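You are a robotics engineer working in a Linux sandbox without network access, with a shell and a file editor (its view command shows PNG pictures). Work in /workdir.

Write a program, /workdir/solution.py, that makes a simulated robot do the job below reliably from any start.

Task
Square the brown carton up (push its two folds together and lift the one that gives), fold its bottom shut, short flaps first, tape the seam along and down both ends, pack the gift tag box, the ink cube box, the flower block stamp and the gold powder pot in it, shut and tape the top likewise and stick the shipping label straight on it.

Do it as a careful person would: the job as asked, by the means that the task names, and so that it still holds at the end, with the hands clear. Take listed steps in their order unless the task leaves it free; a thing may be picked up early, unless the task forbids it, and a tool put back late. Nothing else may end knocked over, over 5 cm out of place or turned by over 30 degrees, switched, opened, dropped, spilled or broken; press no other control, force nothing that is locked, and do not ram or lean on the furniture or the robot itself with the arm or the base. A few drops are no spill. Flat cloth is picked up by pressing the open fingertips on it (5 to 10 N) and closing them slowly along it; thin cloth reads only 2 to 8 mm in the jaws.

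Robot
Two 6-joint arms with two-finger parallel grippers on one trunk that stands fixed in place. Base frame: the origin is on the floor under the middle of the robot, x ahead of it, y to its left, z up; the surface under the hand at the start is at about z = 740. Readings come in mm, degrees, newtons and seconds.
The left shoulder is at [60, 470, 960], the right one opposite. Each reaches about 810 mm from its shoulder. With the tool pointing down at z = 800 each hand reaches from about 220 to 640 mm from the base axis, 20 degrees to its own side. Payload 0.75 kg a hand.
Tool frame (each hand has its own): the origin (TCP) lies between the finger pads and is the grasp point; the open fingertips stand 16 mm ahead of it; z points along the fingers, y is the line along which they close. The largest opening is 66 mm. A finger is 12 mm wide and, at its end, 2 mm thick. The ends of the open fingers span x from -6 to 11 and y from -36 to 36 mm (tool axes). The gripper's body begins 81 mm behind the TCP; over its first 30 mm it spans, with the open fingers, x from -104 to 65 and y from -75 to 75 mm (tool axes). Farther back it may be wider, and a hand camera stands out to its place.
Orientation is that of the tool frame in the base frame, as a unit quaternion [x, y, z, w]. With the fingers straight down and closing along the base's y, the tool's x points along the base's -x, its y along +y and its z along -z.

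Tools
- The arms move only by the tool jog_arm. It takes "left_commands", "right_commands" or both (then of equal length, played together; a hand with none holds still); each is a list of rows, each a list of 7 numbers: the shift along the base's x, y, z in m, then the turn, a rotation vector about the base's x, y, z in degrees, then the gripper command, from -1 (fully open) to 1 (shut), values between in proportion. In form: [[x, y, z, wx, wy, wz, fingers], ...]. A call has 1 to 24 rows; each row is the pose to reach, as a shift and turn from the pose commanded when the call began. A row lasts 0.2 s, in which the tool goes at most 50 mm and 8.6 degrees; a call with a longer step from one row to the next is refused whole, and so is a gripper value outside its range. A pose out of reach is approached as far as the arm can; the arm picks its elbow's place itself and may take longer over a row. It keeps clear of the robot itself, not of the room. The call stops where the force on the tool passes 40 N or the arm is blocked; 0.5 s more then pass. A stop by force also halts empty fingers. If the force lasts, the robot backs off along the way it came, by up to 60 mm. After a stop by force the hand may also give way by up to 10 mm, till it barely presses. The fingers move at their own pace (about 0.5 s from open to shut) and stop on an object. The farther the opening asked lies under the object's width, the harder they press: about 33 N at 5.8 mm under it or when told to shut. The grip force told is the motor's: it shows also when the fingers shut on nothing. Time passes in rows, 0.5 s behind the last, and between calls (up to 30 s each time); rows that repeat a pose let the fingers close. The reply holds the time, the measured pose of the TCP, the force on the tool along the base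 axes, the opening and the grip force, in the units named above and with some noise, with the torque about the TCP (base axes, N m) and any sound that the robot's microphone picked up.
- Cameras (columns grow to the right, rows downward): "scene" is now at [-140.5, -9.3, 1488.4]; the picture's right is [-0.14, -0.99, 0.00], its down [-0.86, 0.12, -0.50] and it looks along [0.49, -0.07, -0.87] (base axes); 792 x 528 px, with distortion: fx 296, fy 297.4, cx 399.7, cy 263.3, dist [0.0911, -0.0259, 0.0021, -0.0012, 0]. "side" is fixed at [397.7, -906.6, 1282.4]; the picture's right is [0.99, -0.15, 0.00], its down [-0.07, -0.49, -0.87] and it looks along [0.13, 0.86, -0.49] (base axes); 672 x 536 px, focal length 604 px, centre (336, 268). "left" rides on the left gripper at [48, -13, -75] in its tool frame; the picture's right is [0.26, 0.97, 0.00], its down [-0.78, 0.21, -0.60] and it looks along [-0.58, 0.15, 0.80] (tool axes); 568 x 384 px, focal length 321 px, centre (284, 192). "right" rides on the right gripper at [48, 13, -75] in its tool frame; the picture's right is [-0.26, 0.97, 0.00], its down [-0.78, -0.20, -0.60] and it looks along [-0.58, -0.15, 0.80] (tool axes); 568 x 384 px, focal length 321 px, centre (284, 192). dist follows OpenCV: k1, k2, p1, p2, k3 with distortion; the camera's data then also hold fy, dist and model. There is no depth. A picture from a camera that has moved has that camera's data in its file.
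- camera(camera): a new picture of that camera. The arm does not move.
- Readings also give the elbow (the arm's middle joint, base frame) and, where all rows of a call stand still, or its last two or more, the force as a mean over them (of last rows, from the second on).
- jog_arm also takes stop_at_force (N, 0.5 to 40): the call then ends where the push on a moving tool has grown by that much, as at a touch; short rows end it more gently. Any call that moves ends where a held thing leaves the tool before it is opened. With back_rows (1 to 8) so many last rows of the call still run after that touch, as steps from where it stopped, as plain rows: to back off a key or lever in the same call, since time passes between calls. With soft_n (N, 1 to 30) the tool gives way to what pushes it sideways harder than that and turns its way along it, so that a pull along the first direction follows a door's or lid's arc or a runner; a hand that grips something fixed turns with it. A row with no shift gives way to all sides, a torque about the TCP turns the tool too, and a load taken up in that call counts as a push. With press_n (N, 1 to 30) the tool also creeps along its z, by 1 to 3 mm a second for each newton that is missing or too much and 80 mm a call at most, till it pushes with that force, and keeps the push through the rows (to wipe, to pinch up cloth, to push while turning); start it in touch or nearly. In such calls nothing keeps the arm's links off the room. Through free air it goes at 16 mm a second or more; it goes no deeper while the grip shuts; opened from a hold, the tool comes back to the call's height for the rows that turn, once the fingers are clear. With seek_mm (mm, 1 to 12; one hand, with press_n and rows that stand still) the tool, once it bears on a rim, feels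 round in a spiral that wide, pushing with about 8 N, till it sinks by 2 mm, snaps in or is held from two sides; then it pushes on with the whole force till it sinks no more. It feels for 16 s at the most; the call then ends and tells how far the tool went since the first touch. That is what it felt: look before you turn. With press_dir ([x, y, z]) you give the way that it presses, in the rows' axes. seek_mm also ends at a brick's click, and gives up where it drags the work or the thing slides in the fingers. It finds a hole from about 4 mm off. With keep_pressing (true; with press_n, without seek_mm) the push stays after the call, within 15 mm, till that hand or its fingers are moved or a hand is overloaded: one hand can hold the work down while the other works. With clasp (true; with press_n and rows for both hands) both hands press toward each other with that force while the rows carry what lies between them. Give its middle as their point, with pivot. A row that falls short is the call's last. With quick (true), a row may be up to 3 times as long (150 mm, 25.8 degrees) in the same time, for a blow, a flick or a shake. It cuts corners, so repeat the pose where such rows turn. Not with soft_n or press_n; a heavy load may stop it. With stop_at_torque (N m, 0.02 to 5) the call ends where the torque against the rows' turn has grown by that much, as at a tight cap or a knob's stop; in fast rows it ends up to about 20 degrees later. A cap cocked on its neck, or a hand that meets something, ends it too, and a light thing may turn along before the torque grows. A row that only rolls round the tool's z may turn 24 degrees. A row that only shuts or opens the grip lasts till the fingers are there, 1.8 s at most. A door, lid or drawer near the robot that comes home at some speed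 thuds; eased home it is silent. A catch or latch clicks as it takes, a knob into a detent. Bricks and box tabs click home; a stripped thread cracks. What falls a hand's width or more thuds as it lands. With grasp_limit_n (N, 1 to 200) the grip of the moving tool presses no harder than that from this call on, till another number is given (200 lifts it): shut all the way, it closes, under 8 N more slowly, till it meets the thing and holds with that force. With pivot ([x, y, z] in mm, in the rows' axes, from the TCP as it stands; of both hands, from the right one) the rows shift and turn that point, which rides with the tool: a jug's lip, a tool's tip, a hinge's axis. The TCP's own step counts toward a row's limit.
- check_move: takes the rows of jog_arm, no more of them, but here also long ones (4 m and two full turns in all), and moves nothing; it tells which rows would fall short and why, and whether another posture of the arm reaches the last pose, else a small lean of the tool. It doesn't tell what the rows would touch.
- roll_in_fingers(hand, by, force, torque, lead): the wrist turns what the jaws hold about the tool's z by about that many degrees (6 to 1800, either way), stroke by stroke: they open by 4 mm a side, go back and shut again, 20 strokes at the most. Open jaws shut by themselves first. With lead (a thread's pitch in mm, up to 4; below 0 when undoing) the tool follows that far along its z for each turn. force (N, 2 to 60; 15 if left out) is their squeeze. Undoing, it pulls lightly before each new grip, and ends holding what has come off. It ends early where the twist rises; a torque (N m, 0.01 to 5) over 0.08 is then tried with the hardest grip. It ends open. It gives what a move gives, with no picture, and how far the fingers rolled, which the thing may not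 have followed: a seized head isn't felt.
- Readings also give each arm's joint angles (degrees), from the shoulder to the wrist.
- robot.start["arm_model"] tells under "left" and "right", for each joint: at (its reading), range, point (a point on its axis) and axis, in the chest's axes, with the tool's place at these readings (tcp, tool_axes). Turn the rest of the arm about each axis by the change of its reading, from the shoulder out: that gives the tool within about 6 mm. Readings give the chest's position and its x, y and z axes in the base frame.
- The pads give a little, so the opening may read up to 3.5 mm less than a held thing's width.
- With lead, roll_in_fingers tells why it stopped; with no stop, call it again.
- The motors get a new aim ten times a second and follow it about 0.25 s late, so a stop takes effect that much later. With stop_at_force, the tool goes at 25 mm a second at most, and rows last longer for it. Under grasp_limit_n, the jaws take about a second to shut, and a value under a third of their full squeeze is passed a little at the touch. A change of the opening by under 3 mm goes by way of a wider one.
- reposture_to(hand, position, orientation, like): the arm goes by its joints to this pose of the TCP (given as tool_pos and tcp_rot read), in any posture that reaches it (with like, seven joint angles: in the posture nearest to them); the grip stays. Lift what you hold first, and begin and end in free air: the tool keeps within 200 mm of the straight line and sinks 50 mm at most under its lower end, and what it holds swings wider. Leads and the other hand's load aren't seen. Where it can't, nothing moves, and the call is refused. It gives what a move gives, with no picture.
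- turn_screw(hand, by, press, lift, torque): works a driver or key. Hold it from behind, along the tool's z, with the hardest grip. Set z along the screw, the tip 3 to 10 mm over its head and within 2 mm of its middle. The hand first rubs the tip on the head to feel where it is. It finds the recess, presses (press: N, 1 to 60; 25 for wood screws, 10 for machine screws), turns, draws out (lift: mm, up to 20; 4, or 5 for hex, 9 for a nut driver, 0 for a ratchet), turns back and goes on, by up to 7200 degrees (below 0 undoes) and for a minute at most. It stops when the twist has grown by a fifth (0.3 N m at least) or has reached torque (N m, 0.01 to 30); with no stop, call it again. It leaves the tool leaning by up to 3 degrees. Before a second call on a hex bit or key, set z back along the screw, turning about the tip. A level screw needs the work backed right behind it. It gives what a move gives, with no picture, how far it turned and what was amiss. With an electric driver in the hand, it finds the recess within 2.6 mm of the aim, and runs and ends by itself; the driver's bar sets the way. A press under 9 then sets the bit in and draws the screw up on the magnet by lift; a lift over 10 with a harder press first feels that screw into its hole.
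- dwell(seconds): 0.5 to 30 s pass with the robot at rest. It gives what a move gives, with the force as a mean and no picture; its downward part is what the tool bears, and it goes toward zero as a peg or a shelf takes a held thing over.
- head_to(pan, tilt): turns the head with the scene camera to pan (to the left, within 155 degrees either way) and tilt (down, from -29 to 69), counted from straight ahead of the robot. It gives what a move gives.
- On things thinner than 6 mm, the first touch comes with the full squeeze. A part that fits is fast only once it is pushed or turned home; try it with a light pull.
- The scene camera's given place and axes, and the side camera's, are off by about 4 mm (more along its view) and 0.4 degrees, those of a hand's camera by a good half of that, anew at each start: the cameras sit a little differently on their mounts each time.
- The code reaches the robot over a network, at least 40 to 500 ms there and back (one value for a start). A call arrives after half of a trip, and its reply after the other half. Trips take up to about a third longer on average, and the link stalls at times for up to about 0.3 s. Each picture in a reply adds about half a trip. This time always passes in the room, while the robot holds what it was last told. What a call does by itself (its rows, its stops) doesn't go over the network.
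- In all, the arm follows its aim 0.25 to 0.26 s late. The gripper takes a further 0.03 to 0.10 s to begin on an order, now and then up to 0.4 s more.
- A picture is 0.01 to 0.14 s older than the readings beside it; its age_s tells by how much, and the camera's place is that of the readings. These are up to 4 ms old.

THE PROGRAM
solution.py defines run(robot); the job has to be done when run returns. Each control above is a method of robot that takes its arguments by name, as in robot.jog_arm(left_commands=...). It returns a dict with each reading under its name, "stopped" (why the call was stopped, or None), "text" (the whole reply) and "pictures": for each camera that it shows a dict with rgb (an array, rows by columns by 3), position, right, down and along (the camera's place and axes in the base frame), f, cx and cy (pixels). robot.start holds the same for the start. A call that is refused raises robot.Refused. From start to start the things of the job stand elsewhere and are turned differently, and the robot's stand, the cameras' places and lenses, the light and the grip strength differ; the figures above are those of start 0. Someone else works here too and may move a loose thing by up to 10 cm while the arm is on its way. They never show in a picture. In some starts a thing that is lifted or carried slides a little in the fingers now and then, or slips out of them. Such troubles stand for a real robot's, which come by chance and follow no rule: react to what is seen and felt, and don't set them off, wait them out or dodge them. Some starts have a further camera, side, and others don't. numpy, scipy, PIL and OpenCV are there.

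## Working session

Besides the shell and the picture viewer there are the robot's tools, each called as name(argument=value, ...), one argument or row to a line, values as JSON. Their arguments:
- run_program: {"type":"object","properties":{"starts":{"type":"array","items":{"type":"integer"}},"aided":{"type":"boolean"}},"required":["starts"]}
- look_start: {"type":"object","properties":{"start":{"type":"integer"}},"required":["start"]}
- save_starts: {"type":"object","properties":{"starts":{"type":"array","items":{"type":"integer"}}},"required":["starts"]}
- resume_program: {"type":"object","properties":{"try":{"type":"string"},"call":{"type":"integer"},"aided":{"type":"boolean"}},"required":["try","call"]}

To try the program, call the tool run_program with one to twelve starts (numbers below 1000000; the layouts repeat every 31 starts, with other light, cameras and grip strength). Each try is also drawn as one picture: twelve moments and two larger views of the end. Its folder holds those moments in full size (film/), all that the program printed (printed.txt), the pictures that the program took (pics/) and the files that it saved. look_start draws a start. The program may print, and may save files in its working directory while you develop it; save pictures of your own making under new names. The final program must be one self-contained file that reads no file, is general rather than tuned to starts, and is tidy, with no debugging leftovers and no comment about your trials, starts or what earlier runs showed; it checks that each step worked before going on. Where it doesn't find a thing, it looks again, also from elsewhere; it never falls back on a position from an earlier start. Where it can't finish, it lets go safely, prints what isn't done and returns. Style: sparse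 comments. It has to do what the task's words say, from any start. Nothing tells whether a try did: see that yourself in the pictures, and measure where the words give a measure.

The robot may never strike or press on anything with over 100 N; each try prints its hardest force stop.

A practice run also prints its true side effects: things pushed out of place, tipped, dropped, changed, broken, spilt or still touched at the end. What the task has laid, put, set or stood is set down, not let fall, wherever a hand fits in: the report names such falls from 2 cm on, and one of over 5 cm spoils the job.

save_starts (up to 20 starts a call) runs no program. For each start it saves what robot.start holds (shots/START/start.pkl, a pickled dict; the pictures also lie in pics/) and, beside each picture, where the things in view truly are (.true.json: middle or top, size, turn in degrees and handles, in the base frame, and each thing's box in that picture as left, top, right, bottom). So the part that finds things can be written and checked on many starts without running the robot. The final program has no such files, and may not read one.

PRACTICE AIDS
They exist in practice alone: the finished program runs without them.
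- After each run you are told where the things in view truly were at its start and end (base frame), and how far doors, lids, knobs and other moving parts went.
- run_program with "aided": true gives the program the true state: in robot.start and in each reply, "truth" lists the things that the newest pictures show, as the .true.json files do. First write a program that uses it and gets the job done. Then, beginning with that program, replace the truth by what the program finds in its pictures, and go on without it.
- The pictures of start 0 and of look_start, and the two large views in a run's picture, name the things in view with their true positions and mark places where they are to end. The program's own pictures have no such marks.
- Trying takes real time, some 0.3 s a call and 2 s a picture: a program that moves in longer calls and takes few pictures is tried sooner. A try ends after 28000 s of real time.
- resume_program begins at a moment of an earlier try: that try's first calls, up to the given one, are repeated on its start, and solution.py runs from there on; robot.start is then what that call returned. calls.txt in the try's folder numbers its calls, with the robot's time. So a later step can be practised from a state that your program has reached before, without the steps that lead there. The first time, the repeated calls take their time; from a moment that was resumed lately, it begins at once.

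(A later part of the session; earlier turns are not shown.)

run_program(
  starts=[231,234,225,227,148,149,150,151,152,153,154,155],
  aided=true,
)

```text
start 231: the program ran to its end; ended at 1339 s after 556 calls; force stops 0; side effects: none; picture: runs/083_start231/film.png
truly, at the start (base frame, mm): brown carton middle [461.0, 254.0, 742.0], turned -74.0 degrees; gift tag box middle [546.0, 481.0, 763.0], turned 90.0 degrees; brown carton inside top [423.0, 243.0, 818.0], turned -74.0 degrees; ink cube box middle [616.0, 481.0, 761.0], turned 90.0 degrees; flower block stamp middle [472.0, 482.0, 761.0], turned 90.0 degrees; gold powder pot middle [400.0, 482.0, 768.0], turned 90.0 degrees; shipping label middle [463.0, -317.0, 815.0], turned -73.0 degrees; brown carton back bottom flap middle [423.0, 87.0, 751.0], turned to 0.0 degrees (shut 90.0, open 0.0); brown carton right bottom flap middle [435.0, 59.0, 744.0], turned to -0.0 degrees (shut 90.0, open 0.0); brown carton back wall middle [503.0, 110.0, 751.0], turned to 178.0 degrees (shut 90.0, open 0.0); brown carton right wall middle [512.0, 81.0, 744.0], turned to 2.0 degrees (shut 90.0, open 0.0); brown carton front bottom flap middle [381.0, 230.0, 742.0], turned to 0.0 degrees (shut 90.0, open 0.0); brown carton left bottom flap middle [376.0, 260.0, 748.0], turned to 0.0 degrees (shut 90.0, open 0.0); teal tape gun middle [537.0, -126.0, 769.0], turned 9.0 degrees; brown carton left wall middle [453.0, 283.0, 748.0], turned to 2.0 degrees (shut 90.0, open 0.0); brown carton back top flap middle [584.0, 134.0, 751.0], turned to 0.0 degrees (shut 90.0, open 0.0)
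truly, at the end (base frame, mm): brown carton middle [487.0, 41.0, 787.0], turned -80.0 degrees; shipping label middle [381.0, 20.0, 835.0], turned 10.0 degrees; order board middle [508.0, 481.0, 744.0], turned 90.0 degrees; label feeder middle [487.0, -309.0, 777.0], turned -73.0 degrees
truly, parts that move: brown carton back bottom flap turns from 90 (shut) to 0 (open) degrees: 0 at the start, -5.1 to 90.3 on the way, 90 at the end; brown carton right bottom flap turns from 90 (shut) to 0 (open) degrees: -0 at the start, -0.1 to 116.3 on the way, 89.7 at the end; brown carton back wall turns from 90 (shut) to 0 (open) degrees: 178 at the start, 45 to 178 on the way, 90.4 at the end; brown carton right wall turns from 90 (shut) to 0 (open) degrees: 2 at the start, 2 to 135 on the way, 89.6 at the end; brown carton front bottom flap turns from 90 (shut) to 0 (open) degrees: 0 at the start, -2.6 to 90.3 on the way, 90 at the end; brown carton left bottom flap turns from 90 (shut) to 0 (open) degrees: 0 at the start, 0 to 118.2 on the way, 89.7 at the end; brown carton left wall turns from 90 (shut) to 0 (open) degrees: 2 at the start, 2 to 135 on the way, 89.6 at the end; brown carton back top flap turns from 90 (shut) to 0 (open) degrees: 0 at the start, -97.8 to 90.3 on the way, 90.2 at the end

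start 234: the program ran to its end; ended at 1236 s after 527 calls; force stops 0; side effects: none; picture: runs/083_start234/film.png
truly, at the start (base frame, mm): brown carton middle [351.0, 160.0, 742.0], turned -79.0 degrees; gift tag box middle [563.0, 390.0, 763.0], turned 88.0 degrees; brown carton inside top [313.0, 153.0, 818.0], turned -79.0 degrees; ink cube box middle [633.0, 387.0, 761.0], turned 88.0 degrees; flower block stamp middle [489.0, 392.0, 761.0], turned 88.0 degrees; gold powder pot middle [417.0, 395.0, 768.0], turned 88.0 degrees; shipping label middle [395.0, -353.0, 815.0], turned -112.0 degrees; brown carton back bottom flap middle [298.0, -3.0, 751.0], turned to 0.0 degrees (shut 90.0, open 0.0); brown carton right bottom flap middle [307.0, -32.0, 744.0], turned to -0.0 degrees (shut 90.0, open 0.0); brown carton back wall middle [380.0, 13.0, 751.0], turned to 178.0 degrees (shut 90.0, open 0.0); brown carton front bottom flap middle [269.0, 144.0, 742.0], turned to 0.0 degrees (shut 90.0, open 0.0); brown carton back top flap middle [462.0, 29.0, 751.0], turned to 0.0 degrees (shut 90.0, open 0.0); brown carton left bottom flap middle [267.0, 174.0, 748.0], turned to 0.0 degrees (shut 90.0, open 0.0); brown carton right top flap middle [464.0, -1.0, 744.0], turned to -0.0 degrees (shut 90.0, open 0.0); brown carton left wall middle [346.0, 190.0, 748.0], turned to 2.0 degrees (shut 90.0, open 0.0); teal tape gun middle [410.0, -188.0, 769.0], turned 3.0 degrees
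truly, at the end (base frame, mm): brown carton middle [490.0, 41.0, 787.0], turned -80.0 degrees; ink cube box middle [406.0, -26.0, 760.0], turned 101.0 degrees; gold powder pot middle [365.0, 64.0, 768.0], turned -70.0 degrees; shipping label middle [389.0, 17.0, 835.0], turned 10.0 degrees; label feeder middle [419.0, -363.0, 777.0], turned -112.0 degrees; order board middle [525.0, 391.0, 744.0], turned 88.0 degrees; purple napkin middle [620.0, -485.0, 766.0], its own corners [[522.0, -417.0, 747.0], [578.0, -504.0, 793.0], [692.0, -542.0, 769.0], [675.0, -417.0, 754.0]], 29% lying open; teal napkin middle [622.0, 604.0, 764.0], its own corners [[545.0, 673.0, 744.0], [537.0, 550.0, 769.0], [699.0, 547.0, 753.0], [710.0, 673.0, 773.0]], 31% lying open
truly, parts that move: brown carton back bottom flap turns from 90 (shut) to 0 (open) degrees: 0 at the start, -4.3 to 90.3 on the way, 90 at the end; brown carton right bottom flap turns from 90 (shut) to 0 (open) degrees: -0 at the start, -0.7 to 121.5 on the way, 89.7 at the end; brown carton back wall turns from 90 (shut) to 0 (open) degrees: 178 at the start, 45 to 178 on the way, 90.5 at the end; brown carton front bottom flap turns from 90 (shut) to 0 (open) degrees: 0 at the start, -1.5 to 90.3 on the way, 90 at the end; brown carton back top flap turns from 90 (shut) to 0 (open) degrees: 0 at the start, -100.4 to 90.3 on the way, 90.2 at the end; brown carton left bottom flap turns from 90 (shut) to 0 (open) degrees: 0 at the start, 0 to 120.4 on the way, 89.7 at the end; brown carton right top flap turns from 90 (shut) to 0 (open) degrees: -0 at the start, -103.5 to 124.9 on the way, 89.9 at the end; brown carton left wall turns from 90 (shut) to 0 (open) degrees: 2 at the start, 2 to 92 on the way, 89.5 at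 the end

start 225: the program ran to its end; ended at 439 s after 178 calls; force stops 0; side effects: none; picture: runs/083_start225/film.png
truly, at the start (base frame, mm): brown carton middle [437.0, 188.0, 742.0], turned -83.0 degrees; gift tag box middle [641.0, 462.0, 763.0], turned 100.0 degrees; brown carton inside top [398.0, 183.0, 818.0], turned -83.0 degrees; ink cube box middle [710.0, 473.0, 761.0], turned 100.0 degrees; flower block stamp middle [568.0, 449.0, 761.0], turned 100.0 degrees; gold powder pot middle [497.0, 437.0, 768.0], turned 100.0 degrees; shipping label middle [420.0, -302.0, 815.0], turned -112.0 degrees; brown carton back bottom flap middle [372.0, 29.0, 751.0], turned to 0.0 degrees (shut 90.0, open 0.0); brown carton back wall middle [455.0, 39.0, 751.0], turned to 178.0 degrees (shut 90.0, open 0.0); teal tape gun middle [433.0, -136.0, 769.0], turned -4.0 degrees; brown carton front bottom flap middle [354.0, 178.0, 742.0], turned to 0.0 degrees (shut 90.0, open 0.0); brown carton left bottom flap middle [354.0, 208.0, 748.0], turned to 0.0 degrees (shut 90.0, open 0.0); brown carton left wall middle [434.0, 218.0, 748.0], turned to 2.0 degrees (shut 90.0, open 0.0); order board middle [604.0, 455.0, 744.0], turned 100.0 degrees; brown carton back top flap middle [538.0, 49.0, 751.0], turned to 0.0 degrees (shut 90.0, open 0.0); brown carton right top flap middle [538.0, 19.0, 744.0], turned to -0.0 degrees (shut 90.0, open 0.0)
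truly, at the end (base frame, mm): brown carton middle [520.0, 213.0, 742.0], turned -99.0 degrees; gift tag box middle [641.0, 462.0, 763.0], turned 100.0 degrees; ink cube box middle [710.0, 473.0, 761.0], turned 100.0 degrees; flower block stamp middle [568.0, 449.0, 761.0], turned 100.0 degrees; gold powder pot middle [497.0, 437.0, 768.0], turned 100.0 degrees; shipping label middle [420.0, -302.0, 815.0], turned -112.0 degrees; brown carton left bottom flap middle [452.0, 293.0, 809.0], turned to 0.2 degrees (shut 90.0, open 0.0); label feeder middle [444.0, -312.0, 777.0], turned -112.0 degrees; brown carton left wall middle [531.0, 280.0, 809.0], turned to 58.7 degrees (shut 90.0, open 0.0); order board middle [604.0, 455.0, 744.0], turned 100.0 degrees; brown carton back bottom flap middle [425.0, 150.0, 874.0], turned to -0.9 degrees (shut 90.0, open 0.0); brown carton front bottom flap middle [437.0, 227.0, 742.0], turned to -0.1 degrees (shut 90.0, open 0.0)
truly, parts that move: brown carton back bottom flap turns from 90 (shut) to 0 (open) degrees: 0 at the start, -4.1 to 0 on the way, -0.9 at the end; brown carton back wall turns from 90 (shut) to 0 (open) degrees: 178 at the start, 61.8 to 178 on the way, 121.3 at the end; brown carton front bottom flap turns from 90 (shut) to 0 (open) degrees: 0 at the start, -0.1 to 0.7 on the way, -0.1 at the end; brown carton left bottom flap turns from 90 (shut) to 0 (open) degrees: 0 at the start, 0 to 0.2 on the way, 0.2 at the end; brown carton left wall turns from 90 (shut) to 0 (open) degrees: 2 at the start, 2 to 58.7 on the way, 58.7 at the end; brown carton back top flap turns from 90 (shut) to 0 (open) degrees: 0 at the start, 0 to 0 on the way, 0 at the end; brown carton right top flap turns from 90 (shut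) to 0 (open) degrees: -0 at the start, -0 to -0 on the way, 0 at the end; brown carton left top flap turns from 90 (shut) to 0 (open) degrees: 0 at the start, 0 to 0 on the way, 0 at the end

start 227: the program ran to its end; ended at 1373 s after 640 calls; force stops 0; side effects: none; picture: runs/083_start227/film.png
truly, at the start (base frame, mm): brown carton middle [371.0, 89.0, 742.0], turned -85.0 degrees; gift tag box middle [451.0, 381.0, 763.0], turned 76.0 degrees; brown carton inside top [332.0, 86.0, 818.0], turned -85.0 degrees; ink cube box middle [519.0, 364.0, 761.0], turned 76.0 degrees; flower block stamp middle [379.0, 398.0, 761.0], turned 76.0 degrees; gold powder pot middle [310.0, 416.0, 768.0], turned 76.0 degrees; shipping label middle [363.0, -406.0, 815.0], turned -99.0 degrees; brown carton back wall middle [385.0, -60.0, 751.0], turned to 178.0 degrees (shut 90.0, open 0.0); brown carton back bottom flap middle [302.0, -68.0, 751.0], turned to 0.0 degrees (shut 90.0, open 0.0); brown carton front bottom flap middle [288.0, 81.0, 742.0], turned to 0.0 degrees (shut 90.0, open 0.0); brown carton left wall middle [368.0, 119.0, 748.0], turned to 2.0 degrees (shut 90.0, open 0.0); brown carton back top flap middle [469.0, -52.0, 751.0], turned to 0.0 degrees (shut 90.0, open 0.0); brown carton left bottom flap middle [289.0, 112.0, 748.0], turned to 0.0 degrees (shut 90.0, open 0.0); brown carton front top flap middle [454.0, 97.0, 742.0], turned to 0.0 degrees (shut 90.0, open 0.0); brown carton left top flap middle [448.0, 127.0, 748.0], turned to 0.0 degrees (shut 90.0, open 0.0); order board middle [414.0, 390.0, 744.0], turned 76.0 degrees
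truly, at the end (base frame, mm): brown carton middle [527.0, 24.0, 787.0], turned -69.0 degrees; shipping label middle [322.0, -554.0, 1011.0], turned 0.0 degrees; label feeder middle [289.0, -349.0, 777.0], turned -162.0 degrees; order board middle [414.0, 390.0, 744.0], turned 76.0 degrees; teal napkin middle [622.0, 554.0, 764.0], its own corners [[545.0, 623.0, 744.0], [537.0, 500.0, 769.0], [699.0, 497.0, 753.0], [710.0, 623.0, 773.0]], 31% lying open; purple napkin middle [620.0, -535.0, 766.0], its own corners [[522.0, -467.0, 747.0], [578.0, -554.0, 793.0], [692.0, -592.0, 769.0], [675.0, -467.0, 754.0]], 29% lying open; teal tape gun middle [429.0, -211.0, 769.0], turned -11.0 degrees
truly, parts that move: brown carton back wall turns from 90 (shut) to 0 (open) degrees: 178 at the start, 45 to 178 on the way, 90.5 at the end; brown carton back bottom flap turns from 90 (shut) to 0 (open) degrees: 0 at the start, -2.1 to 90.3 on the way, 90 at the end; brown carton front bottom flap turns from 90 (shut) to 0 (open) degrees: 0 at the start, -1.5 to 90.3 on the way, 90 at the end; brown carton left wall turns from 90 (shut) to 0 (open) degrees: 2 at the start, 2 to 135 on the way, 89.5 at the end; brown carton back top flap turns from 90 (shut) to 0 (open) degrees: 0 at the start, -100.4 to 90.3 on the way, 90.2 at the end; brown carton left bottom flap turns from 90 (shut) to 0 (open) degrees: 0 at the start, 0 to 120.8 on the way, 89.7 at the end; brown carton front top flap turns from 90 (shut) to 0 (open) degrees: 0 at the start, -91.9 to 90.3 on the way, 90.1 at the end; brown carton left top flap turns from 90 (shut) to 0 (open) degrees: 0 at the start, -103.4 to 113.9 on the way, 89.9 at the end

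start 148: the program ran to its end; ended at 824 s after 308 calls; force stops 0; side effects: none; picture: runs/083_start148/film.png
truly, at the start (base frame, mm): brown carton middle [476.0, 99.0, 742.0], turned -102.0 degrees; gift tag box middle [454.0, 339.0, 763.0], turned -85.0 degrees; brown carton inside top [437.0, 107.0, 818.0], turned -102.0 degrees; ink cube box middle [385.0, 332.0, 761.0], turned -85.0 degrees; flower block stamp middle [528.0, 345.0, 761.0], turned -85.0 degrees; gold powder pot middle [600.0, 352.0, 768.0], turned -85.0 degrees; shipping label middle [458.0, -474.0, 815.0], turned -89.0 degrees; brown carton back bottom flap middle [363.0, -31.0, 751.0], turned to 0.0 degrees (shut 90.0, open 0.0); brown carton right bottom flap middle [361.0, -61.0, 744.0], turned to -0.0 degrees (shut 90.0, open 0.0); brown carton back wall middle [446.0, -48.0, 751.0], turned to 178.0 degrees (shut 90.0, open 0.0); brown carton right wall middle [439.0, -77.0, 744.0], turned to 2.0 degrees (shut 90.0, open 0.0); brown carton front bottom flap middle [394.0, 116.0, 742.0], turned to 0.0 degrees (shut 90.0, open 0.0); brown carton left bottom flap middle [403.0, 145.0, 748.0], turned to 0.0 degrees (shut 90.0, open 0.0); brown carton back top flap middle [528.0, -65.0, 751.0], turned to 0.0 degrees (shut 90.0, open 0.0); brown carton left wall middle [482.0, 129.0, 748.0], turned to 2.0 degrees (shut 90.0, open 0.0); brown carton right top flap middle [518.0, -93.0, 744.0], turned to -0.0 degrees (shut 90.0, open 0.0)
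truly, at the end (base frame, mm): brown carton middle [476.0, -2.0, 787.0], turned -111.0 degrees; gift tag box middle [454.0, 339.0, 763.0], turned -85.0 degrees; brown carton inside top [404.0, 25.0, 748.0], turned -111.0 degrees; ink cube box middle [385.0, 332.0, 761.0], turned -85.0 degrees; flower block stamp middle [528.0, 345.0, 761.0], turned -85.0 degrees; gold powder pot middle [600.0, 352.0, 768.0], turned -85.0 degrees; shipping label middle [458.0, -474.0, 815.0], turned -89.0 degrees; label feeder middle [484.0, -474.0, 777.0], turned -89.0 degrees; order board middle [492.0, 342.0, 744.0], turned -85.0 degrees; teal tape gun middle [482.0, -279.0, 769.0], turned 7.0 degrees; brown carton left top flap middle [452.0, 154.0, 852.0], turned to -53.3 degrees (shut 90.0, open 0.0)
truly, parts that move: brown carton back bottom flap turns from 90 (shut) to 0 (open) degrees: 0 at the start, -2.5 to 90.3 on the way, 90.1 at the end; brown carton right bottom flap turns from 90 (shut) to 0 (open) degrees: -0 at the start, -0.5 to 118.3 on the way, 89.8 at the end; brown carton back wall turns from 90 (shut) to 0 (open) degrees: 178 at the start, 45 to 178 on the way, 90.4 at the end; brown carton right wall turns from 90 (shut) to 0 (open) degrees: 2 at the start, 2 to 135 on the way, 89.6 at the end; brown carton front bottom flap turns from 90 (shut) to 0 (open) degrees: 0 at the start, -2.3 to 90.3 on the way, 90.2 at the end; brown carton left bottom flap turns from 90 (shut) to 0 (open) degrees: 0 at the start, -0.2 to 125.2 on the way, 89.8 at the end; brown carton back top flap turns from 90 (shut) to 0 (open) degrees: 0 at the start, -0.3 to 1.2 on the way, 0.5 at the end; brown carton left wall turns from 90 (shut) to 0 (open) degrees: 2 at the start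, 2 to 92.1 on the way, 89.6 at the end

start 149: the program ran to its end; ended at 1225 s after 538 calls; force stops 0; side effects: none; picture: runs/083_start149/film.png
truly, at the start (base frame, mm): brown carton middle [386.0, 119.0, 742.0], turned -25.0 degrees; gift tag box middle [545.0, 420.0, 763.0], turned -82.0 degrees; brown carton inside top [369.0, 83.0, 818.0], turned -25.0 degrees; ink cube box middle [475.0, 410.0, 761.0], turned -82.0 degrees; flower block stamp middle [618.0, 431.0, 761.0], turned -82.0 degrees; gold powder pot middle [689.0, 441.0, 768.0], turned -82.0 degrees; shipping label middle [421.0, -349.0, 815.0], turned -80.0 degrees; order board middle [582.0, 426.0, 744.0], turned -82.0 degrees; brown carton left bottom flap middle [324.0, 60.0, 748.0], turned to 0.0 degrees (shut 90.0, open 0.0); brown carton front bottom flap middle [350.0, 43.0, 742.0], turned to 0.0 degrees (shut 90.0, open 0.0); brown carton left top flap middle [393.0, 204.0, 748.0], turned to 0.0 degrees (shut 90.0, open 0.0); brown carton front top flap middle [422.0, 195.0, 742.0], turned to 0.0 degrees (shut 90.0, open 0.0); brown carton left wall middle [359.0, 132.0, 748.0], turned to 2.0 degrees (shut 90.0, open 0.0); brown carton back bottom flap middle [485.0, -21.0, 751.0], turned to 0.0 degrees (shut 90.0, open 0.0); teal tape gun middle [432.0, -177.0, 769.0], turned -7.0 degrees; brown carton right bottom flap middle [514.0, -30.0, 744.0], turned to -0.0 degrees (shut 90.0, open 0.0)
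truly, at the end (base frame, mm): brown carton middle [517.0, 56.0, 787.0], turned -70.0 degrees; gold powder pot middle [383.0, 55.0, 768.0], turned 114.0 degrees; shipping label middle [421.0, 24.0, 835.0], turned 19.0 degrees; label feeder middle [447.0, -345.0, 777.0], turned -80.0 degrees; order board middle [582.0, 426.0, 744.0], turned -82.0 degrees
truly, parts that move: brown carton left bottom flap turns from 90 (shut) to 0 (open) degrees: 0 at the start, 0 to 121.4 on the way, 89.7 at the end; brown carton front bottom flap turns from 90 (shut) to 0 (open) degrees: 0 at the start, -1.7 to 90.3 on the way, 90 at the end; brown carton left top flap turns from 90 (shut) to 0 (open) degrees: 0 at the start, -105.1 to 115.7 on the way, 89.9 at the end; brown carton front top flap turns from 90 (shut) to 0 (open) degrees: 0 at the start, -96.1 to 90.3 on the way, 90.2 at the end; brown carton left wall turns from 90 (shut) to 0 (open) degrees: 2 at the start, 2 to 135 on the way, 89.4 at the end; brown carton back bottom flap turns from 90 (shut) to 0 (open) degrees: 0 at the start, -2.1 to 90.3 on the way, 90 at the end; brown carton right bottom flap turns from 90 (shut) to 0 (open) degrees: -0 at the start, -0.1 to 120.6 on the way, 89.7 at the end; brown carton back top flap turns from 90 (shut) to 0 (open) degrees: 0 at the start, -100.5 to 90.3 on the way, 90.2 at the end

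start 150: the program ran to its end; ended at 1210 s after 534 calls; force stops 0; side effects: none; picture: runs/083_start150/film.png
truly, at the start (base frame, mm): gift tag box middle [361.0, 436.0, 763.0], turned -160.0 degrees; brown carton inside top [301.0, 10.0, 818.0], turned -16.0 degrees; ink cube box middle [337.0, 502.0, 761.0], turned -160.0 degrees; flower block stamp middle [387.0, 367.0, 761.0], turned -160.0 degrees; gold powder pot middle [412.0, 299.0, 768.0], turned -160.0 degrees; shipping label middle [404.0, -452.0, 815.0], turned -111.0 degrees; order board middle [375.0, 401.0, 744.0], turned -160.0 degrees; brown carton left bottom flap middle [261.0, -20.0, 748.0], turned to 0.0 degrees (shut 90.0, open 0.0); teal napkin middle [622.0, 504.0, 764.0], its own corners [[545.0, 573.0, 744.0], [537.0, 450.0, 769.0], [699.0, 447.0, 753.0], [710.0, 573.0, 773.0]], 31% lying open; brown carton front bottom flap middle [289.0, -32.0, 742.0], turned to 0.0 degrees (shut 90.0, open 0.0); brown carton left wall middle [283.0, 57.0, 748.0], turned to 2.0 degrees (shut 90.0, open 0.0); brown carton back bottom flap middle [433.0, -73.0, 751.0], turned to 0.0 degrees (shut 90.0, open 0.0); brown carton back wall middle [456.0, 7.0, 751.0], turned to 178.0 degrees (shut 90.0, open 0.0); brown carton left top flap middle [305.0, 133.0, 748.0], turned to 0.0 degrees (shut 90.0, open 0.0); brown carton front top flap middle [335.0, 129.0, 742.0], turned to 0.0 degrees (shut 90.0, open 0.0); brown carton right bottom flap middle [463.0, -78.0, 744.0], turned to -0.0 degrees (shut 90.0, open 0.0)
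truly, at the end (base frame, mm): brown carton middle [488.0, 22.0, 787.0], turned -80.0 degrees; gold powder pot middle [363.0, 47.0, 768.0], turned 64.0 degrees; shipping label middle [388.0, 5.0, 835.0], turned 8.0 degrees; label feeder middle [429.0, -461.0, 777.0], turned -111.0 degrees; order board middle [374.0, 401.0, 744.0], turned -160.0 degrees; teal tape gun middle [427.0, -276.0, 769.0], turned -13.0 degrees; purple napkin middle [620.0, -585.0, 766.0], its own corners [[522.0, -517.0, 747.0], [578.0, -604.0, 793.0], [692.0, -642.0, 769.0], [675.0, -517.0, 754.0]], 29% lying open; teal napkin middle [622.0, 504.0, 764.0], its own corners [[545.0, 573.0, 744.0], [537.0, 450.0, 769.0], [699.0, 447.0, 753.0], [710.0, 573.0, 773.0]], 31% lying open
truly, parts that move: brown carton left bottom flap turns from 90 (shut) to 0 (open) degrees: 0 at the start, -0.3 to 120.1 on the way, 89.7 at the end; brown carton front bottom flap turns from 90 (shut) to 0 (open) degrees: 0 at the start, -1.5 to 90.3 on the way, 90 at the end; brown carton left wall turns from 90 (shut) to 0 (open) degrees: 2 at the start, 2 to 135 on the way, 89.6 at the end; brown carton back bottom flap turns from 90 (shut) to 0 (open) degrees: 0 at the start, -4.5 to 90.3 on the way, 90 at the end; brown carton back wall turns from 90 (shut) to 0 (open) degrees: 178 at the start, 45 to 178 on the way, 90.4 at the end; brown carton left top flap turns from 90 (shut) to 0 (open) degrees: 0 at the start, -103.1 to 111.9 on the way, 89.9 at the end; brown carton front top flap turns from 90 (shut) to 0 (open) degrees: 0 at the start, -93.3 to 90.3 on the way, 90.2 at the end; brown carton right bottom flap turns from 90 (shut) to 0 (open) degrees: -0 at the start, -0.9 to 123.1 on the way, 89.7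 at the end

start 151: the program ran to its end; ended at 1392 s after 554 calls; force stops 0; side effects: none; picture: runs/083_start151/film.png
truly, at the start (base frame, mm): brown carton middle [448.0, 225.0, 742.0], turned -81.0 degrees; gift tag box middle [568.0, 454.0, 763.0], turned 93.0 degrees; brown carton inside top [408.0, 219.0, 818.0], turned -81.0 degrees; ink cube box middle [638.0, 457.0, 761.0], turned 93.0 degrees; flower block stamp middle [494.0, 450.0, 761.0], turned 93.0 degrees; gold powder pot middle [422.0, 447.0, 768.0], turned 93.0 degrees; shipping label middle [454.0, -289.0, 815.0], turned -106.0 degrees; brown carton back bottom flap middle [388.0, 64.0, 751.0], turned to 0.0 degrees (shut 90.0, open 0.0); brown carton right bottom flap middle [396.0, 35.0, 744.0], turned to -0.0 degrees (shut 90.0, open 0.0); brown carton back wall middle [471.0, 77.0, 751.0], turned to 178.0 degrees (shut 90.0, open 0.0); brown carton right wall middle [475.0, 47.0, 744.0], turned to 2.0 degrees (shut 90.0, open 0.0); order board middle [530.0, 452.0, 744.0], turned 93.0 degrees; brown carton front bottom flap middle [365.0, 212.0, 742.0], turned to 0.0 degrees (shut 90.0, open 0.0); brown carton left bottom flap middle [364.0, 242.0, 748.0], turned to 0.0 degrees (shut 90.0, open 0.0); teal tape gun middle [475.0, -126.0, 769.0], turned 6.0 degrees; brown carton left wall middle [443.0, 254.0, 748.0], turned to 2.0 degrees (shut 90.0, open 0.0)
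truly, at the end (base frame, mm): brown carton middle [465.0, 63.0, 787.0], turned -80.0 degrees; shipping label middle [359.0, 44.0, 835.0], turned 11.0 degrees; order board middle [530.0, 452.0, 744.0], turned 93.0 degrees; label feeder middle [479.0, -296.0, 777.0], turned -106.0 degrees
truly, parts that move: brown carton back bottom flap turns from 90 (shut) to 0 (open) degrees: 0 at the start, -2.4 to 90.3 on the way, 90 at the end; brown carton right bottom flap turns from 90 (shut) to 0 (open) degrees: -0 at the start, -0.2 to 118.8 on the way, 89.7 at the end; brown carton back wall turns from 90 (shut) to 0 (open) degrees: 178 at the start, 45 to 178 on the way, 90.3 at the end; brown carton right wall turns from 90 (shut) to 0 (open) degrees: 2 at the start, 2 to 135 on the way, 89.7 at the end; brown carton front bottom flap turns from 90 (shut) to 0 (open) degrees: 0 at the start, -1.9 to 90.3 on the way, 90 at the end; brown carton left bottom flap turns from 90 (shut) to 0 (open) degrees: 0 at the start, 0 to 120.4 on the way, 89.7 at the end; brown carton left wall turns from 90 (shut) to 0 (open) degrees: 2 at the start, 2 to 135 on the way, 89.7 at the end; brown carton left top flap turns from 90 (shut) to 0 (open) degrees: 0 at the start, -104 to 114.5 on the way, 89.9 at the end

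start 152: the program ran to its end; ended at 1137 s after 516 calls; force stops 0; side effects: none; picture: runs/083_start152/film.png
truly, at the start (base frame, mm): gift tag box middle [384.0, 516.0, 763.0], turned -168.0 degrees; brown carton inside top [404.0, 184.0, 818.0], turned -101.0 degrees; ink cube box middle [370.0, 585.0, 761.0], turned -168.0 degrees; flower block stamp middle [399.0, 444.0, 761.0], turned -168.0 degrees; gold powder pot middle [414.0, 373.0, 768.0], turned -168.0 degrees; shipping label middle [464.0, -345.0, 815.0], turned -90.0 degrees; brown carton back bottom flap middle [332.0, 45.0, 751.0], turned to 0.0 degrees (shut 90.0, open 0.0); brown carton right bottom flap middle [330.0, 15.0, 744.0], turned to -0.0 degrees (shut 90.0, open 0.0); brown carton back wall middle [414.0, 29.0, 751.0], turned to 178.0 degrees (shut 90.0, open 0.0); brown carton right wall middle [408.0, -1.0, 744.0], turned to 2.0 degrees (shut 90.0, open 0.0); brown carton front bottom flap middle [361.0, 192.0, 742.0], turned to 0.0 degrees (shut 90.0, open 0.0); brown carton right top flap middle [487.0, -16.0, 744.0], turned to -0.0 degrees (shut 90.0, open 0.0); brown carton back top flap middle [496.0, 13.0, 751.0], turned to 0.0 degrees (shut 90.0, open 0.0); brown carton left bottom flap middle [370.0, 221.0, 748.0], turned to 0.0 degrees (shut 90.0, open 0.0); brown carton left wall middle [449.0, 206.0, 748.0], turned to 2.0 degrees (shut 90.0, open 0.0); order board middle [392.0, 479.0, 744.0], turned -168.0 degrees
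truly, at the end (base frame, mm): brown carton middle [498.0, 34.0, 787.0], turned -70.0 degrees; gold powder pot middle [369.0, 35.0, 768.0], turned 53.0 degrees; shipping label middle [399.0, 0.0, 835.0], turned 20.0 degrees; order board middle [392.0, 479.0, 744.0], turned -168.0 degrees; label feeder middle [490.0, -345.0, 777.0], turned -90.0 degrees
truly, parts that move: brown carton back bottom flap turns from 90 (shut) to 0 (open) degrees: 0 at the start, -1.9 to 90.3 on the way, 90 at the end; brown carton right bottom flap turns from 90 (shut) to 0 (open) degrees: -0 at the start, -0.5 to 119.8 on the way, 89.7 at the end; brown carton back wall turns from 90 (shut) to 0 (open) degrees: 178 at the start, 45 to 178 on the way, 90.4 at the end; brown carton right wall turns from 90 (shut) to 0 (open) degrees: 2 at the start, 2 to 135 on the way, 89.6 at the end; brown carton front bottom flap turns from 90 (shut) to 0 (open) degrees: 0 at the start, -1.5 to 90.3 on the way, 90 at the end; brown carton right top flap turns from 90 (shut) to 0 (open) degrees: -0 at the start, -105.3 to 122 on the way, 89.9 at the end; brown carton back top flap turns from 90 (shut) to 0 (open) degrees: 0 at the start, -101 to 90.3 on the way, 90.2 at the end; brown carton left bottom flap turns from 90 (shut) to 0 (open) degrees: 0 at the start, -0.3 to 120 on the way, 89.7 at the end

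start 153: the program ran to its end; ended at 1218 s after 495 calls; force stops 0; side effects: none; picture: runs/083_start153/film.png
truly, at the start (base frame, mm): brown carton middle [487.0, 61.0, 742.0], turned -85.0 degrees; gift tag box middle [421.0, 387.0, 763.0], turned 159.0 degrees; brown carton inside top [448.0, 58.0, 818.0], turned -85.0 degrees; ink cube box middle [446.0, 452.0, 761.0], turned 159.0 degrees; flower block stamp middle [395.0, 317.0, 761.0], turned 159.0 degrees; gold powder pot middle [370.0, 250.0, 768.0], turned 159.0 degrees; shipping label middle [516.0, -464.0, 815.0], turned -113.0 degrees; brown carton back bottom flap middle [416.0, -95.0, 751.0], turned to 0.0 degrees (shut 90.0, open 0.0); order board middle [408.0, 351.0, 744.0], turned 159.0 degrees; brown carton right bottom flap middle [422.0, -125.0, 744.0], turned to -0.0 degrees (shut 90.0, open 0.0); brown carton front bottom flap middle [404.0, 54.0, 742.0], turned to 0.0 degrees (shut 90.0, open 0.0); brown carton left bottom flap middle [405.0, 85.0, 748.0], turned to 0.0 degrees (shut 90.0, open 0.0); brown carton back wall middle [499.0, -88.0, 751.0], turned to 178.0 degrees (shut 90.0, open 0.0); brown carton right wall middle [502.0, -118.0, 744.0], turned to 2.0 degrees (shut 90.0, open 0.0); brown carton left wall middle [485.0, 91.0, 748.0], turned to 2.0 degrees (shut 90.0, open 0.0); brown carton left top flap middle [565.0, 98.0, 748.0], turned to 0.0 degrees (shut 90.0, open 0.0)
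truly, at the end (base frame, mm): brown carton middle [495.0, 35.0, 787.0], turned -70.0 degrees; flower block stamp middle [478.0, -16.0, 761.0], turned -160.0 degrees; gold powder pot middle [367.0, 34.0, 768.0], turned 27.0 degrees; shipping label middle [395.0, -2.0, 835.0], turned 20.0 degrees; label feeder middle [540.0, -474.0, 777.0], turned -113.0 degrees; order board middle [408.0, 351.0, 744.0], turned 159.0 degrees; teal tape gun middle [533.0, -291.0, 769.0], turned -1.0 degrees
truly, parts that move: brown carton back bottom flap turns from 90 (shut) to 0 (open) degrees: 0 at the start, -2.3 to 90.3 on the way, 90 at the end; brown carton right bottom flap turns from 90 (shut) to 0 (open) degrees: -0 at the start, -0.4 to 120.1 on the way, 89.7 at the end; brown carton front bottom flap turns from 90 (shut) to 0 (open) degrees: 0 at the start, -2.6 to 90.3 on the way, 90 at the end; brown carton left bottom flap turns from 90 (shut) to 0 (open) degrees: 0 at the start, -0.4 to 121.3 on the way, 89.7 at the end; brown carton back wall turns from 90 (shut) to 0 (open) degrees: 178 at the start, 45 to 178 on the way, 90.5 at the end; brown carton right wall turns from 90 (shut) to 0 (open) degrees: 2 at the start, 2 to 135 on the way, 89.5 at the end; brown carton left wall turns from 90 (shut) to 0 (open) degrees: 2 at the start, 2 to 135 on the way, 89.5 at the end; brown carton left top flap turns from 90 (shut) to 0 (open) degrees: 0 at the start, -104.6 to 117.1 on the way, 90 at the end

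start 154: the program ran to its end; ended at 1288 s after 584 calls; force stops 1, the hardest at 40 N; side effects: none; picture: runs/083_start154/film.png
truly, at the start (base frame, mm): gift tag box middle [386.0, 540.0, 763.0], turned 175.0 degrees; brown carton inside top [551.0, 197.0, 818.0], turned 178.0 degrees; ink cube box middle [393.0, 609.0, 761.0], turned 175.0 degrees; flower block stamp middle [380.0, 466.0, 761.0], turned 175.0 degrees; gold powder pot middle [373.0, 394.0, 768.0], turned 175.0 degrees; shipping label middle [395.0, -313.0, 815.0], turned -93.0 degrees; label feeder middle [421.0, -314.0, 777.0], turned -93.0 degrees; purple napkin middle [670.0, -435.0, 766.0], its own corners [[572.0, -367.0, 747.0], [628.0, -454.0, 793.0], [742.0, -492.0, 769.0], [725.0, -367.0, 754.0]], 29% lying open; order board middle [383.0, 502.0, 744.0], turned 175.0 degrees; brown carton back bottom flap middle [403.0, 245.0, 751.0], turned to 0.0 degrees (shut 90.0, open 0.0); brown carton back wall middle [400.0, 162.0, 751.0], turned to 178.0 degrees (shut 90.0, open 0.0); brown carton front bottom flap middle [552.0, 241.0, 742.0], turned to 0.0 degrees (shut 90.0, open 0.0); brown carton right wall middle [370.0, 162.0, 744.0], turned to 2.0 degrees (shut 90.0, open 0.0); teal tape gun middle [446.0, -157.0, 769.0], turned -4.0 degrees; brown carton left bottom flap middle [582.0, 236.0, 748.0], turned to 0.0 degrees (shut 90.0, open 0.0)
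truly, at the end (base frame, mm): brown carton middle [483.0, 41.0, 787.0], turned -80.0 degrees; shipping label middle [376.0, 22.0, 835.0], turned 9.0 degrees; order board middle [383.0, 502.0, 744.0], turned 175.0 degrees; label feeder middle [421.0, -314.0, 777.0], turned -93.0 degrees
truly, parts that move: brown carton back bottom flap turns from 90 (shut) to 0 (open) degrees: 0 at the start, -4.7 to 90.3 on the way, 90 at the end; brown carton back wall turns from 90 (shut) to 0 (open) degrees: 178 at the start, 45 to 178 on the way, 90.6 at the end; brown carton front bottom flap turns from 90 (shut) to 0 (open) degrees: 0 at the start, -2 to 90.3 on the way, 90 at the end; brown carton right wall turns from 90 (shut) to 0 (open) degrees: 2 at the start, 2 to 135 on the way, 89.4 at the end; brown carton left bottom flap turns from 90 (shut) to 0 (open) degrees: 0 at the start, 0 to 122.8 on the way, 89.7 at the end; brown carton right top flap turns from 90 (shut) to 0 (open) degrees: -0 at the start, -104.7 to 122.3 on the way, 89.9 at the end; brown carton back top flap turns from 90 (shut) to 0 (open) degrees: 0 at the start, -99.4 to 90.3 on the way, 90.2 at the end; brown carton left wall turns from 90 (shut) to 0 (open) degrees: 2 at the start, 2 to 135 on the way, 89.4 at the end

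start 155: the program ran to its end; ended at 1033 s after 469 calls; force stops 0; side effects: none; picture: runs/083_start155/film.png
truly, at the start (base frame, mm): brown carton middle [510.0, 62.0, 742.0], turned -95.0 degrees; gift tag box middle [416.0, 313.0, 763.0], turned -30.0 degrees; brown carton inside top [470.0, 65.0, 818.0], turned -95.0 degrees; ink cube box middle [380.0, 253.0, 761.0], turned -30.0 degrees; flower block stamp middle [453.0, 377.0, 761.0], turned -30.0 degrees; gold powder pot middle [489.0, 439.0, 768.0], turned -30.0 degrees; shipping label middle [464.0, -465.0, 815.0], turned -106.0 degrees; order board middle [435.0, 346.0, 744.0], turned -30.0 degrees; brown carton back bottom flap middle [414.0, -81.0, 751.0], turned to 0.0 degrees (shut 90.0, open 0.0); brown carton right bottom flap middle [415.0, -111.0, 744.0], turned to -0.0 degrees (shut 90.0, open 0.0); brown carton left bottom flap middle [433.0, 98.0, 748.0], turned to 0.0 degrees (shut 90.0, open 0.0); brown carton front bottom flap middle [426.0, 68.0, 742.0], turned to 0.0 degrees (shut 90.0, open 0.0); brown carton left wall middle [512.0, 92.0, 748.0], turned to 2.0 degrees (shut 90.0, open 0.0); brown carton back wall middle [497.0, -88.0, 751.0], turned to 178.0 degrees (shut 90.0, open 0.0); brown carton right wall middle [495.0, -118.0, 744.0], turned to 2.0 degrees (shut 90.0, open 0.0); teal napkin middle [722.0, 504.0, 764.0], its own corners [[645.0, 573.0, 744.0], [637.0, 451.0, 769.0], [798.0, 448.0, 753.0], [810.0, 573.0, 773.0]], 31% lying open
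truly, at the end (base frame, mm): brown carton middle [497.0, 35.0, 787.0], turned -70.0 degrees; gold powder pot middle [368.0, 35.0, 768.0], turned 180.0 degrees; shipping label middle [395.0, -3.0, 835.0], turned 19.0 degrees; label feeder middle [489.0, -472.0, 777.0], turned -106.0 degrees; order board middle [435.0, 346.0, 744.0], turned -30.0 degrees; teal tape gun middle [496.0, -318.0, 769.0], turned -8.0 degrees
truly, parts that move: brown carton back bottom flap turns from 90 (shut) to 0 (open) degrees: 0 at the start, -2 to 90.3 on the way, 90 at the end; brown carton right bottom flap turns from 90 (shut) to 0 (open) degrees: -0 at the start, -0.1 to 121 on the way, 89.7 at the end; brown carton left bottom flap turns from 90 (shut) to 0 (open) degrees: 0 at the start, -0.7 to 122.7 on the way, 89.7 at the end; brown carton front bottom flap turns from 90 (shut) to 0 (open) degrees: 0 at the start, -1.2 to 90.3 on the way, 90 at the end; brown carton left wall turns from 90 (shut) to 0 (open) degrees: 2 at the start, 2 to 135 on the way, 89.5 at the end; brown carton back wall turns from 90 (shut) to 0 (open) degrees: 178 at the start, 45 to 178 on the way, 90.5 at the end; brown carton right wall turns from 90 (shut) to 0 (open) degrees: 2 at the start, 2 to 135 on the way, 89.5 at the end; brown carton left top flap turns from 90 (shut) to 0 (open) degrees: 0 at the start, -103.3 to 118.2 on the way, 90 at the end
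```

```bash
cd /workdir; for s in 231 234 225 227 148 149 150 151 152 153 154 155; do echo "== $s"; grep -h "FAILED\|GAVE\|CRASH\|REFUSED\|stopped" runs/083_start$s/log.txt | cut -c1-230; done; echo; sed -n '1,60p' runs/083_start225/log.txt | cut -c1-190
```

```text
== 231
[514 1257s] FAILED stick it on the carton is not as it should be ['stick_label:2536', 'track:2803', 'track:1552', 'require:27'] le[-0.  -0.3 -1.5] F[ 0 -1  3] re[ 0.5 -0.   0. ] F[-4 -3  2]
== 234
== 225
[104 270s] FAILED square the carton the right arm does not reach [445.  20. 913.] ['square_carton:1716', 'travel:925', 'require:27'] le[ 0.4 -0.5  0.7] F[-4  3  5] re[-1.8 -0.9 -0.4] F[4 0 0]
[120 310s] FAILED square the carton the right arm does not reach [468.  23. 913.] ['square_carton:1716', 'travel:925', 'require:27'] le[-0.4 -0.6  0.5] F[-4  4  6] re[ 0.2 -0.3  0.4] F[-2  0 -1]
[136 351s] FAILED square the carton the right arm does not reach [469.  24. 914.] ['square_carton:1716', 'travel:925', 'require:27'] le[ 0.3 -1.1  1. ] F[-3  3  5] re[ 0.5 -0.9  0.1] F[2 0 0]
[152 394s] FAILED square the carton the right arm does not reach [469.  24. 914.] ['square_carton:1716', 'travel:925', 'require:27'] le[-0.1 -1.1  0.2] F[-5  4  5] re[0.1 0.1 1. ] F[-1  0  0]
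[154 394s] GAVE UP square the carton
== 227
[533 1216s] FAILED stick it on the label does not lie straight on the carton ['stick_label:2556', 'require:27'] le[-2.1  0.6 -0. ] F[5 1 1] re[1.4 1.6 0.4] F[ 1  0 -4]
[560 1256s] FAILED stick it on the label does not lie straight on the carton ['stick_label:2556', 'require:27'] le[0.1 0.4 1.2] F[9 2 2] re[ 0.3  0.4 -1. ] F[-2  0  0]
[587 1296s] FAILED stick it on the label does not lie straight on the carton ['stick_label:2556', 'require:27'] le[0.6 0.4 0.7] F[7 1 2] re[0.5 0.5 1.1] F[3 0 0]
[616 1339s] FAILED stick it on the label does not lie straight on the carton ['stick_label:2556', 'require:27'] le[0.9 0.7 1. ] F[8 1 3] re[ 1.2 -0.   0.7] F[-2  0 -1]
[618 1339s] GAVE UP stick it on
== 148
[244 661s] FAILED spread the flaps a move fell short ['spread_flaps:2330', 'travel:936', 'play:396'] le[ 1.7 -2.2  1. ] F[-7  8 -1] re[-0.  -0.2 -0.5] F[ -8 -11  -1]
[258 703s] FAILED spread the flaps a move fell short ['spread_flaps:2330', 'travel:936', 'play:396'] le[ 0.2 -2.2 -0.1] F[-5  6  0] re[ 0.2 -0.3 -0.5] F[-6 -9 -2]
[271 740s] FAILED spread the flaps a move fell short ['spread_flaps:2330', 'travel:936', 'play:396'] le[-0.6 -2.1  2.4] F[-3  4  1] re[ 0.2 -0.   0.6] F[-4 -9  0]
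[284 776s] FAILED spread the flaps a move fell short ['spread_flaps:2330', 'travel:936', 'play:396'] le[ 2.5 -0.7  3.2] F[-7  7  0] re[0.  0.  0.3] F[ -7 -10   0]
[286 776s] GAVE UP spread the flaps
== 149
== 150
== 151
== 152
== 153
== 154
[41 77s]   text: stopped in row 22 (right hand): the force on the tool passed its limit at 40 N (the readings are from after the stop); the commanded pose is now the measured one
[41 77s] FAILED square the carton a move was stopped: stopped in row 22 (right hand): the force on the tool passed its limit at 40 N (the readings are from after the stop); the commanded pose is now the measured one ['square_carto
== 155

[34 57s] DONE 0 find the things real 99
[34 57s] choose to square the carton 0.6
[39 74s] still_there:1654 True flat [440.2 187.6] y-83 a2 true ([437.0, 188.0, 742.0], -83.0) [2.0]
[45 92s] <genexpr>:1474 True flat [488.1 200. ] y-97 a2 true ([486.0, 200.0, 742.0], -97.0) []
[51 105s] still_there:1654 True flat [493.5 200. ] y-97 a2 true ([486.0, 200.0, 742.0], -97.0) [2.0]
[63 130s] <genexpr>:1474 True flat [502. 197.] y-104 a4 true ([502.0, 198.0, 742.0], -103.0) [2.0]
[68 142s] still_there:1654 True flat [500.  199.5] y-103 a4 true ([502.0, 198.0, 742.0], -103.0) [2.0]
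[80 168s] <genexpr>:1474 True flat [507.  199.8] y-104 a8 true ([506.0, 199.0, 742.0], -104.0) [7.6]
[87 185s] still_there:1654 True flat [507.7 198.2] y-105 a8 true ([506.0, 199.0, 742.0], -104.0) [7.6]
[104 270s] FAILED square the carton the right arm does not reach [445.  20. 913.] ['square_carton:1716', 'travel:925', 'require:27'] le[ 0.4 -0.5  0.7] F[-4  3  5] re[-1.8 -0.9 -0.4] F[4 0 0
[106 270s] flat [504.7 213.1] y-101 a58 true ([520.0, 213.0, 742.0], -99.0) [58.7, 58.7]
[117 293s] <genexpr>:1474 True flat [522.4 216.7] y-99 a58 true ([520.0, 213.0, 742.0], -99.0) [58.7]
[120 310s] FAILED square the carton the right arm does not reach [468.  23. 913.] ['square_carton:1716', 'travel:925', 'require:27'] le[-0.4 -0.6  0.5] F[-4  4  6] re[ 0.2 -0.3  0.4] F[-2  0
[122 310s] flat [522.4 216.7] y-99 a58 true ([520.0, 213.0, 742.0], -99.0) [58.7, 58.7]
[133 333s] <genexpr>:1474 True flat [521.5 215.3] y-99 a60 true ([520.0, 213.0, 742.0], -99.0) [58.7]
[136 351s] FAILED square the carton the right arm does not reach [469.  24. 914.] ['square_carton:1716', 'travel:925', 'require:27'] le[ 0.3 -1.1  1. ] F[-3  3  5] re[ 0.5 -0.9  0.1] F[2 0 0
[138 351s] flat [521.5 215.3] y-99 a60 true ([520.0, 213.0, 742.0], -99.0) [58.7, 58.7]
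[149 375s] <genexpr>:1474 True flat [521.5 215.3] y-99 a60 true ([520.0, 213.0, 742.0], -99.0) [58.7]
[152 394s] FAILED square the carton the right arm does not reach [469.  24. 914.] ['square_carton:1716', 'travel:925', 'require:27'] le[-0.1 -1.1  0.2] F[-5  4  5] re[0.1 0.1 1. ] F[-1  0  0
[154 394s] flat [521.5 215.3] y-99 a60 true ([520.0, 213.0, 742.0], -99.0) [58.7, 58.7]
[154 394s] GAVE UP square the carton
[178 438s] flat [521.5 215.3] y-99 a60 true ([520.0, 213.0, 742.0], -99.0) [58.7]
```

```bash
cd /workdir; for s in 231 234; do echo "== $s"; grep -h "hold\|gunerr\|heard\|gripped r" runs/083_start$s/log.txt | sed 's/  */ /g; s/text: //' | cut -c1-170 | head -34; done
```

```text
== 231
[153 408s] gripped r p[ 505.8 -145.3 770.1] err[0.3 1. 2.1] [ 0.6 -0.3 0.3] F[-4.3 -2.9 4.1] w21.9 21.3
[178 460s] hold [-0. 0. -0.] [-0. 7.4 -0. ] tilt 98.3 99
[183 468s] roller [125. -52.] [125.9 -1. -49.7] gunerr [-0.6 -3.8 0.1] tilt 90 90 yaw -33.0 boxerr [1.8 1.8 0.1] F [ 6.9 11.2 -1.9] 
[184 472s] heard: rip, rip
[185 472s] roller [122. -10.] [101.7 2.4 -9.6] gunerr [ 3.7 -2.8 2.4] tilt 89 90 yaw -36.0 boxerr [2. 1.4 0.1] F [ 8.1 -0.5 -10.3] 
[186 477s] heard: rip
[187 477s] roller [95. 13.] [93.6 -4.1 9.1] gunerr [ 3.5 -3.4 1.4] tilt 89 89 yaw -38.0 boxerr [2.1 1.5 0.1] F [ 8.5 10. 2.9] 
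[188 482s] heard: rip, rip, rip
[189 482s] roller [-5. 13.] [-16. -1.5 13.3] gunerr [ 3.5 -3.4 1.8] tilt 90 90 yaw -36.0 boxerr [2. 1.6 0.1] F [1.3 9. 2.3] 
[191 489s] heard: rip
[196 502s] heard: rip, rip
[198 512s] heard: rip
[200 517s] heard: snap
[410 1026s] gripped r p[ 510.3 -144.5 769. ] err[0.4 1.3 1. ] [ 0.2 -0. 0.1] F[-5.9 -3.7 4.7] w21.9 21.1
[432 1074s] hold [-0. 0. -0.] [-0. 7.1 0. ] tilt 97.9 98
[437 1081s] roller [125. -52.] [126.8 -0.6 -50.9] gunerr [ 0.7 -4.1 1.2] tilt 90 90 yaw -36.0 boxerr [3.8 2.6 0.3] F [ 6.3 11. -4.8] 
[438 1086s] heard: rip, snap, rip, rip
[439 1086s] roller [122. -10.] [102.8 4.1 -12.2] gunerr [ 3.5 -3.4 2.1] tilt 89 90 yaw -37.0 boxerr [3.7 2.4 0.2] F [ 7.8 1.2 -9.9] 
[440 1090s] heard: rip
[441 1090s] roller [95. 13.] [94.6 -4. 9. ] gunerr [ 3.9 -3.8 2.4] tilt 89 89 yaw -38.0 boxerr [3.7 2.4 0.2] F [ 7.9 11.9 -0.6] 
[442 1095s] heard: rip, rip, rip
[443 1095s] roller [-5. 13.] [-13.8 -0.4 12.9] gunerr [ 3.3 -3.5 1.1] tilt 90 90 yaw -35.0 boxerr [3.7 2.4 0.2] F [3. 9.9 0.6] 
[445 1102s] heard: rip
[450 1114s] heard: rip, rip, rip
[452 1123s] heard: rip, snap, rip
[453 1125s] heard: rip
[454 1129s] heard: snap
== 234
[159 417s] gripped r p[ 374.7 -206.9 768.2] err[ 0.1 -0. 0.2] [ 0.2 -0.3 0.1] F[-3.5 -6.1 6.2] w21.9 32.3
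[183 466s] hold [-0. 0. -0.] [-0. 2.6 -0. ] tilt 92.2 92
[188 473s] roller [125. -52.] [126.2 1.4 -48.9] gunerr [ 3.2 -0.4 -1.7] tilt 90 90 yaw -37.0 boxerr [5.9 1.1 0.1] F [ 5.8 11.3 -2.3] 
[189 477s] heard: rip, rip
[190 477s] roller [122. -10.] [103.5 3.7 -11.1] gunerr [ 6.5 -1. -0.1] tilt 89 89 yaw -36.0 boxerr [5.9 1.1 0.1] F [ 6.7 -0.4 -11.5] 
[191 481s] heard: rip
[192 481s] roller [95. 13.] [94.2 -1.6 12.3] gunerr [ 6. -0.7 0.1] tilt 90 90 yaw -34.0 boxerr [5.8 1.4 0.1] F [ 8.5 10.6 2.7] 
[193 486s] heard: rip, rip, rip
[194 486s] roller [-5. 13.] [-16. 0.4 16.8] gunerr [ 4.5 -1.3 -2.5] tilt 90 91 yaw -34.0 boxerr [5.8 1.4 0.1] F [1.1 6.7 1.7] 
[201 505s] heard: rip, rip, rip
[203 514s] heard: rip, rip
[205 519s] heard: snap
[402 968s] gripped r p[ 382.5 -203.7 767.8] err[ 0.9 0.7 -0.2] [ 0.1 -0.2 -0.3] F[-2.7 -4.1 2.7] w21.6 32.9
[425 1015s] hold [ 7.6 -0. 9.3] [-0. 1.3 -0. ] tilt 90.9 91
[430 1022s] roller [125. -52.] [126.7 0.9 -49.7] gunerr [ 5.2 1.3 -11.9] tilt 90 90 yaw -32.0 boxerr [2.7 2.3 0.2] F [ 7.1 10.7 -5.1] 
[431 1026s] heard: rip, rip, snap, rip
[432 1026s] roller [122. -10.] [ 98.7 2.6 -13. ] gunerr [ 8.2 0.9 -11. ] tilt 89 89 yaw -36.0 boxerr [2.7 2.3 0.2] F [ 5.3 0.6 -11. ] 
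[433 1030s] heard: rip
[434 1030s] roller [95. 13.] [97.8 -7.9 4.3] gunerr [ 9.1 0.3 -11. ] tilt 88 89 yaw -39.0 boxerr [2.7 2.3 0.2] F [ 9.2 11.4 -3.6] 
[435 1035s] heard: rip, rip
[436 1035s] roller [-5. 13.] [-6.3 2.1 23.7] gunerr [10.5 0.5 -9.8] tilt 88 91 yaw -36.0 boxerr [2.8 2.3 0.2] F [2.4 5.1 4.8] 
[437 1037s] heard: rip
[443 1055s] heard: rip, rip, rip
[444 1058s] heard: rip, rip
[447 1067s] heard: rip, rip, snap, rip
[449 1072s] heard: snap
```

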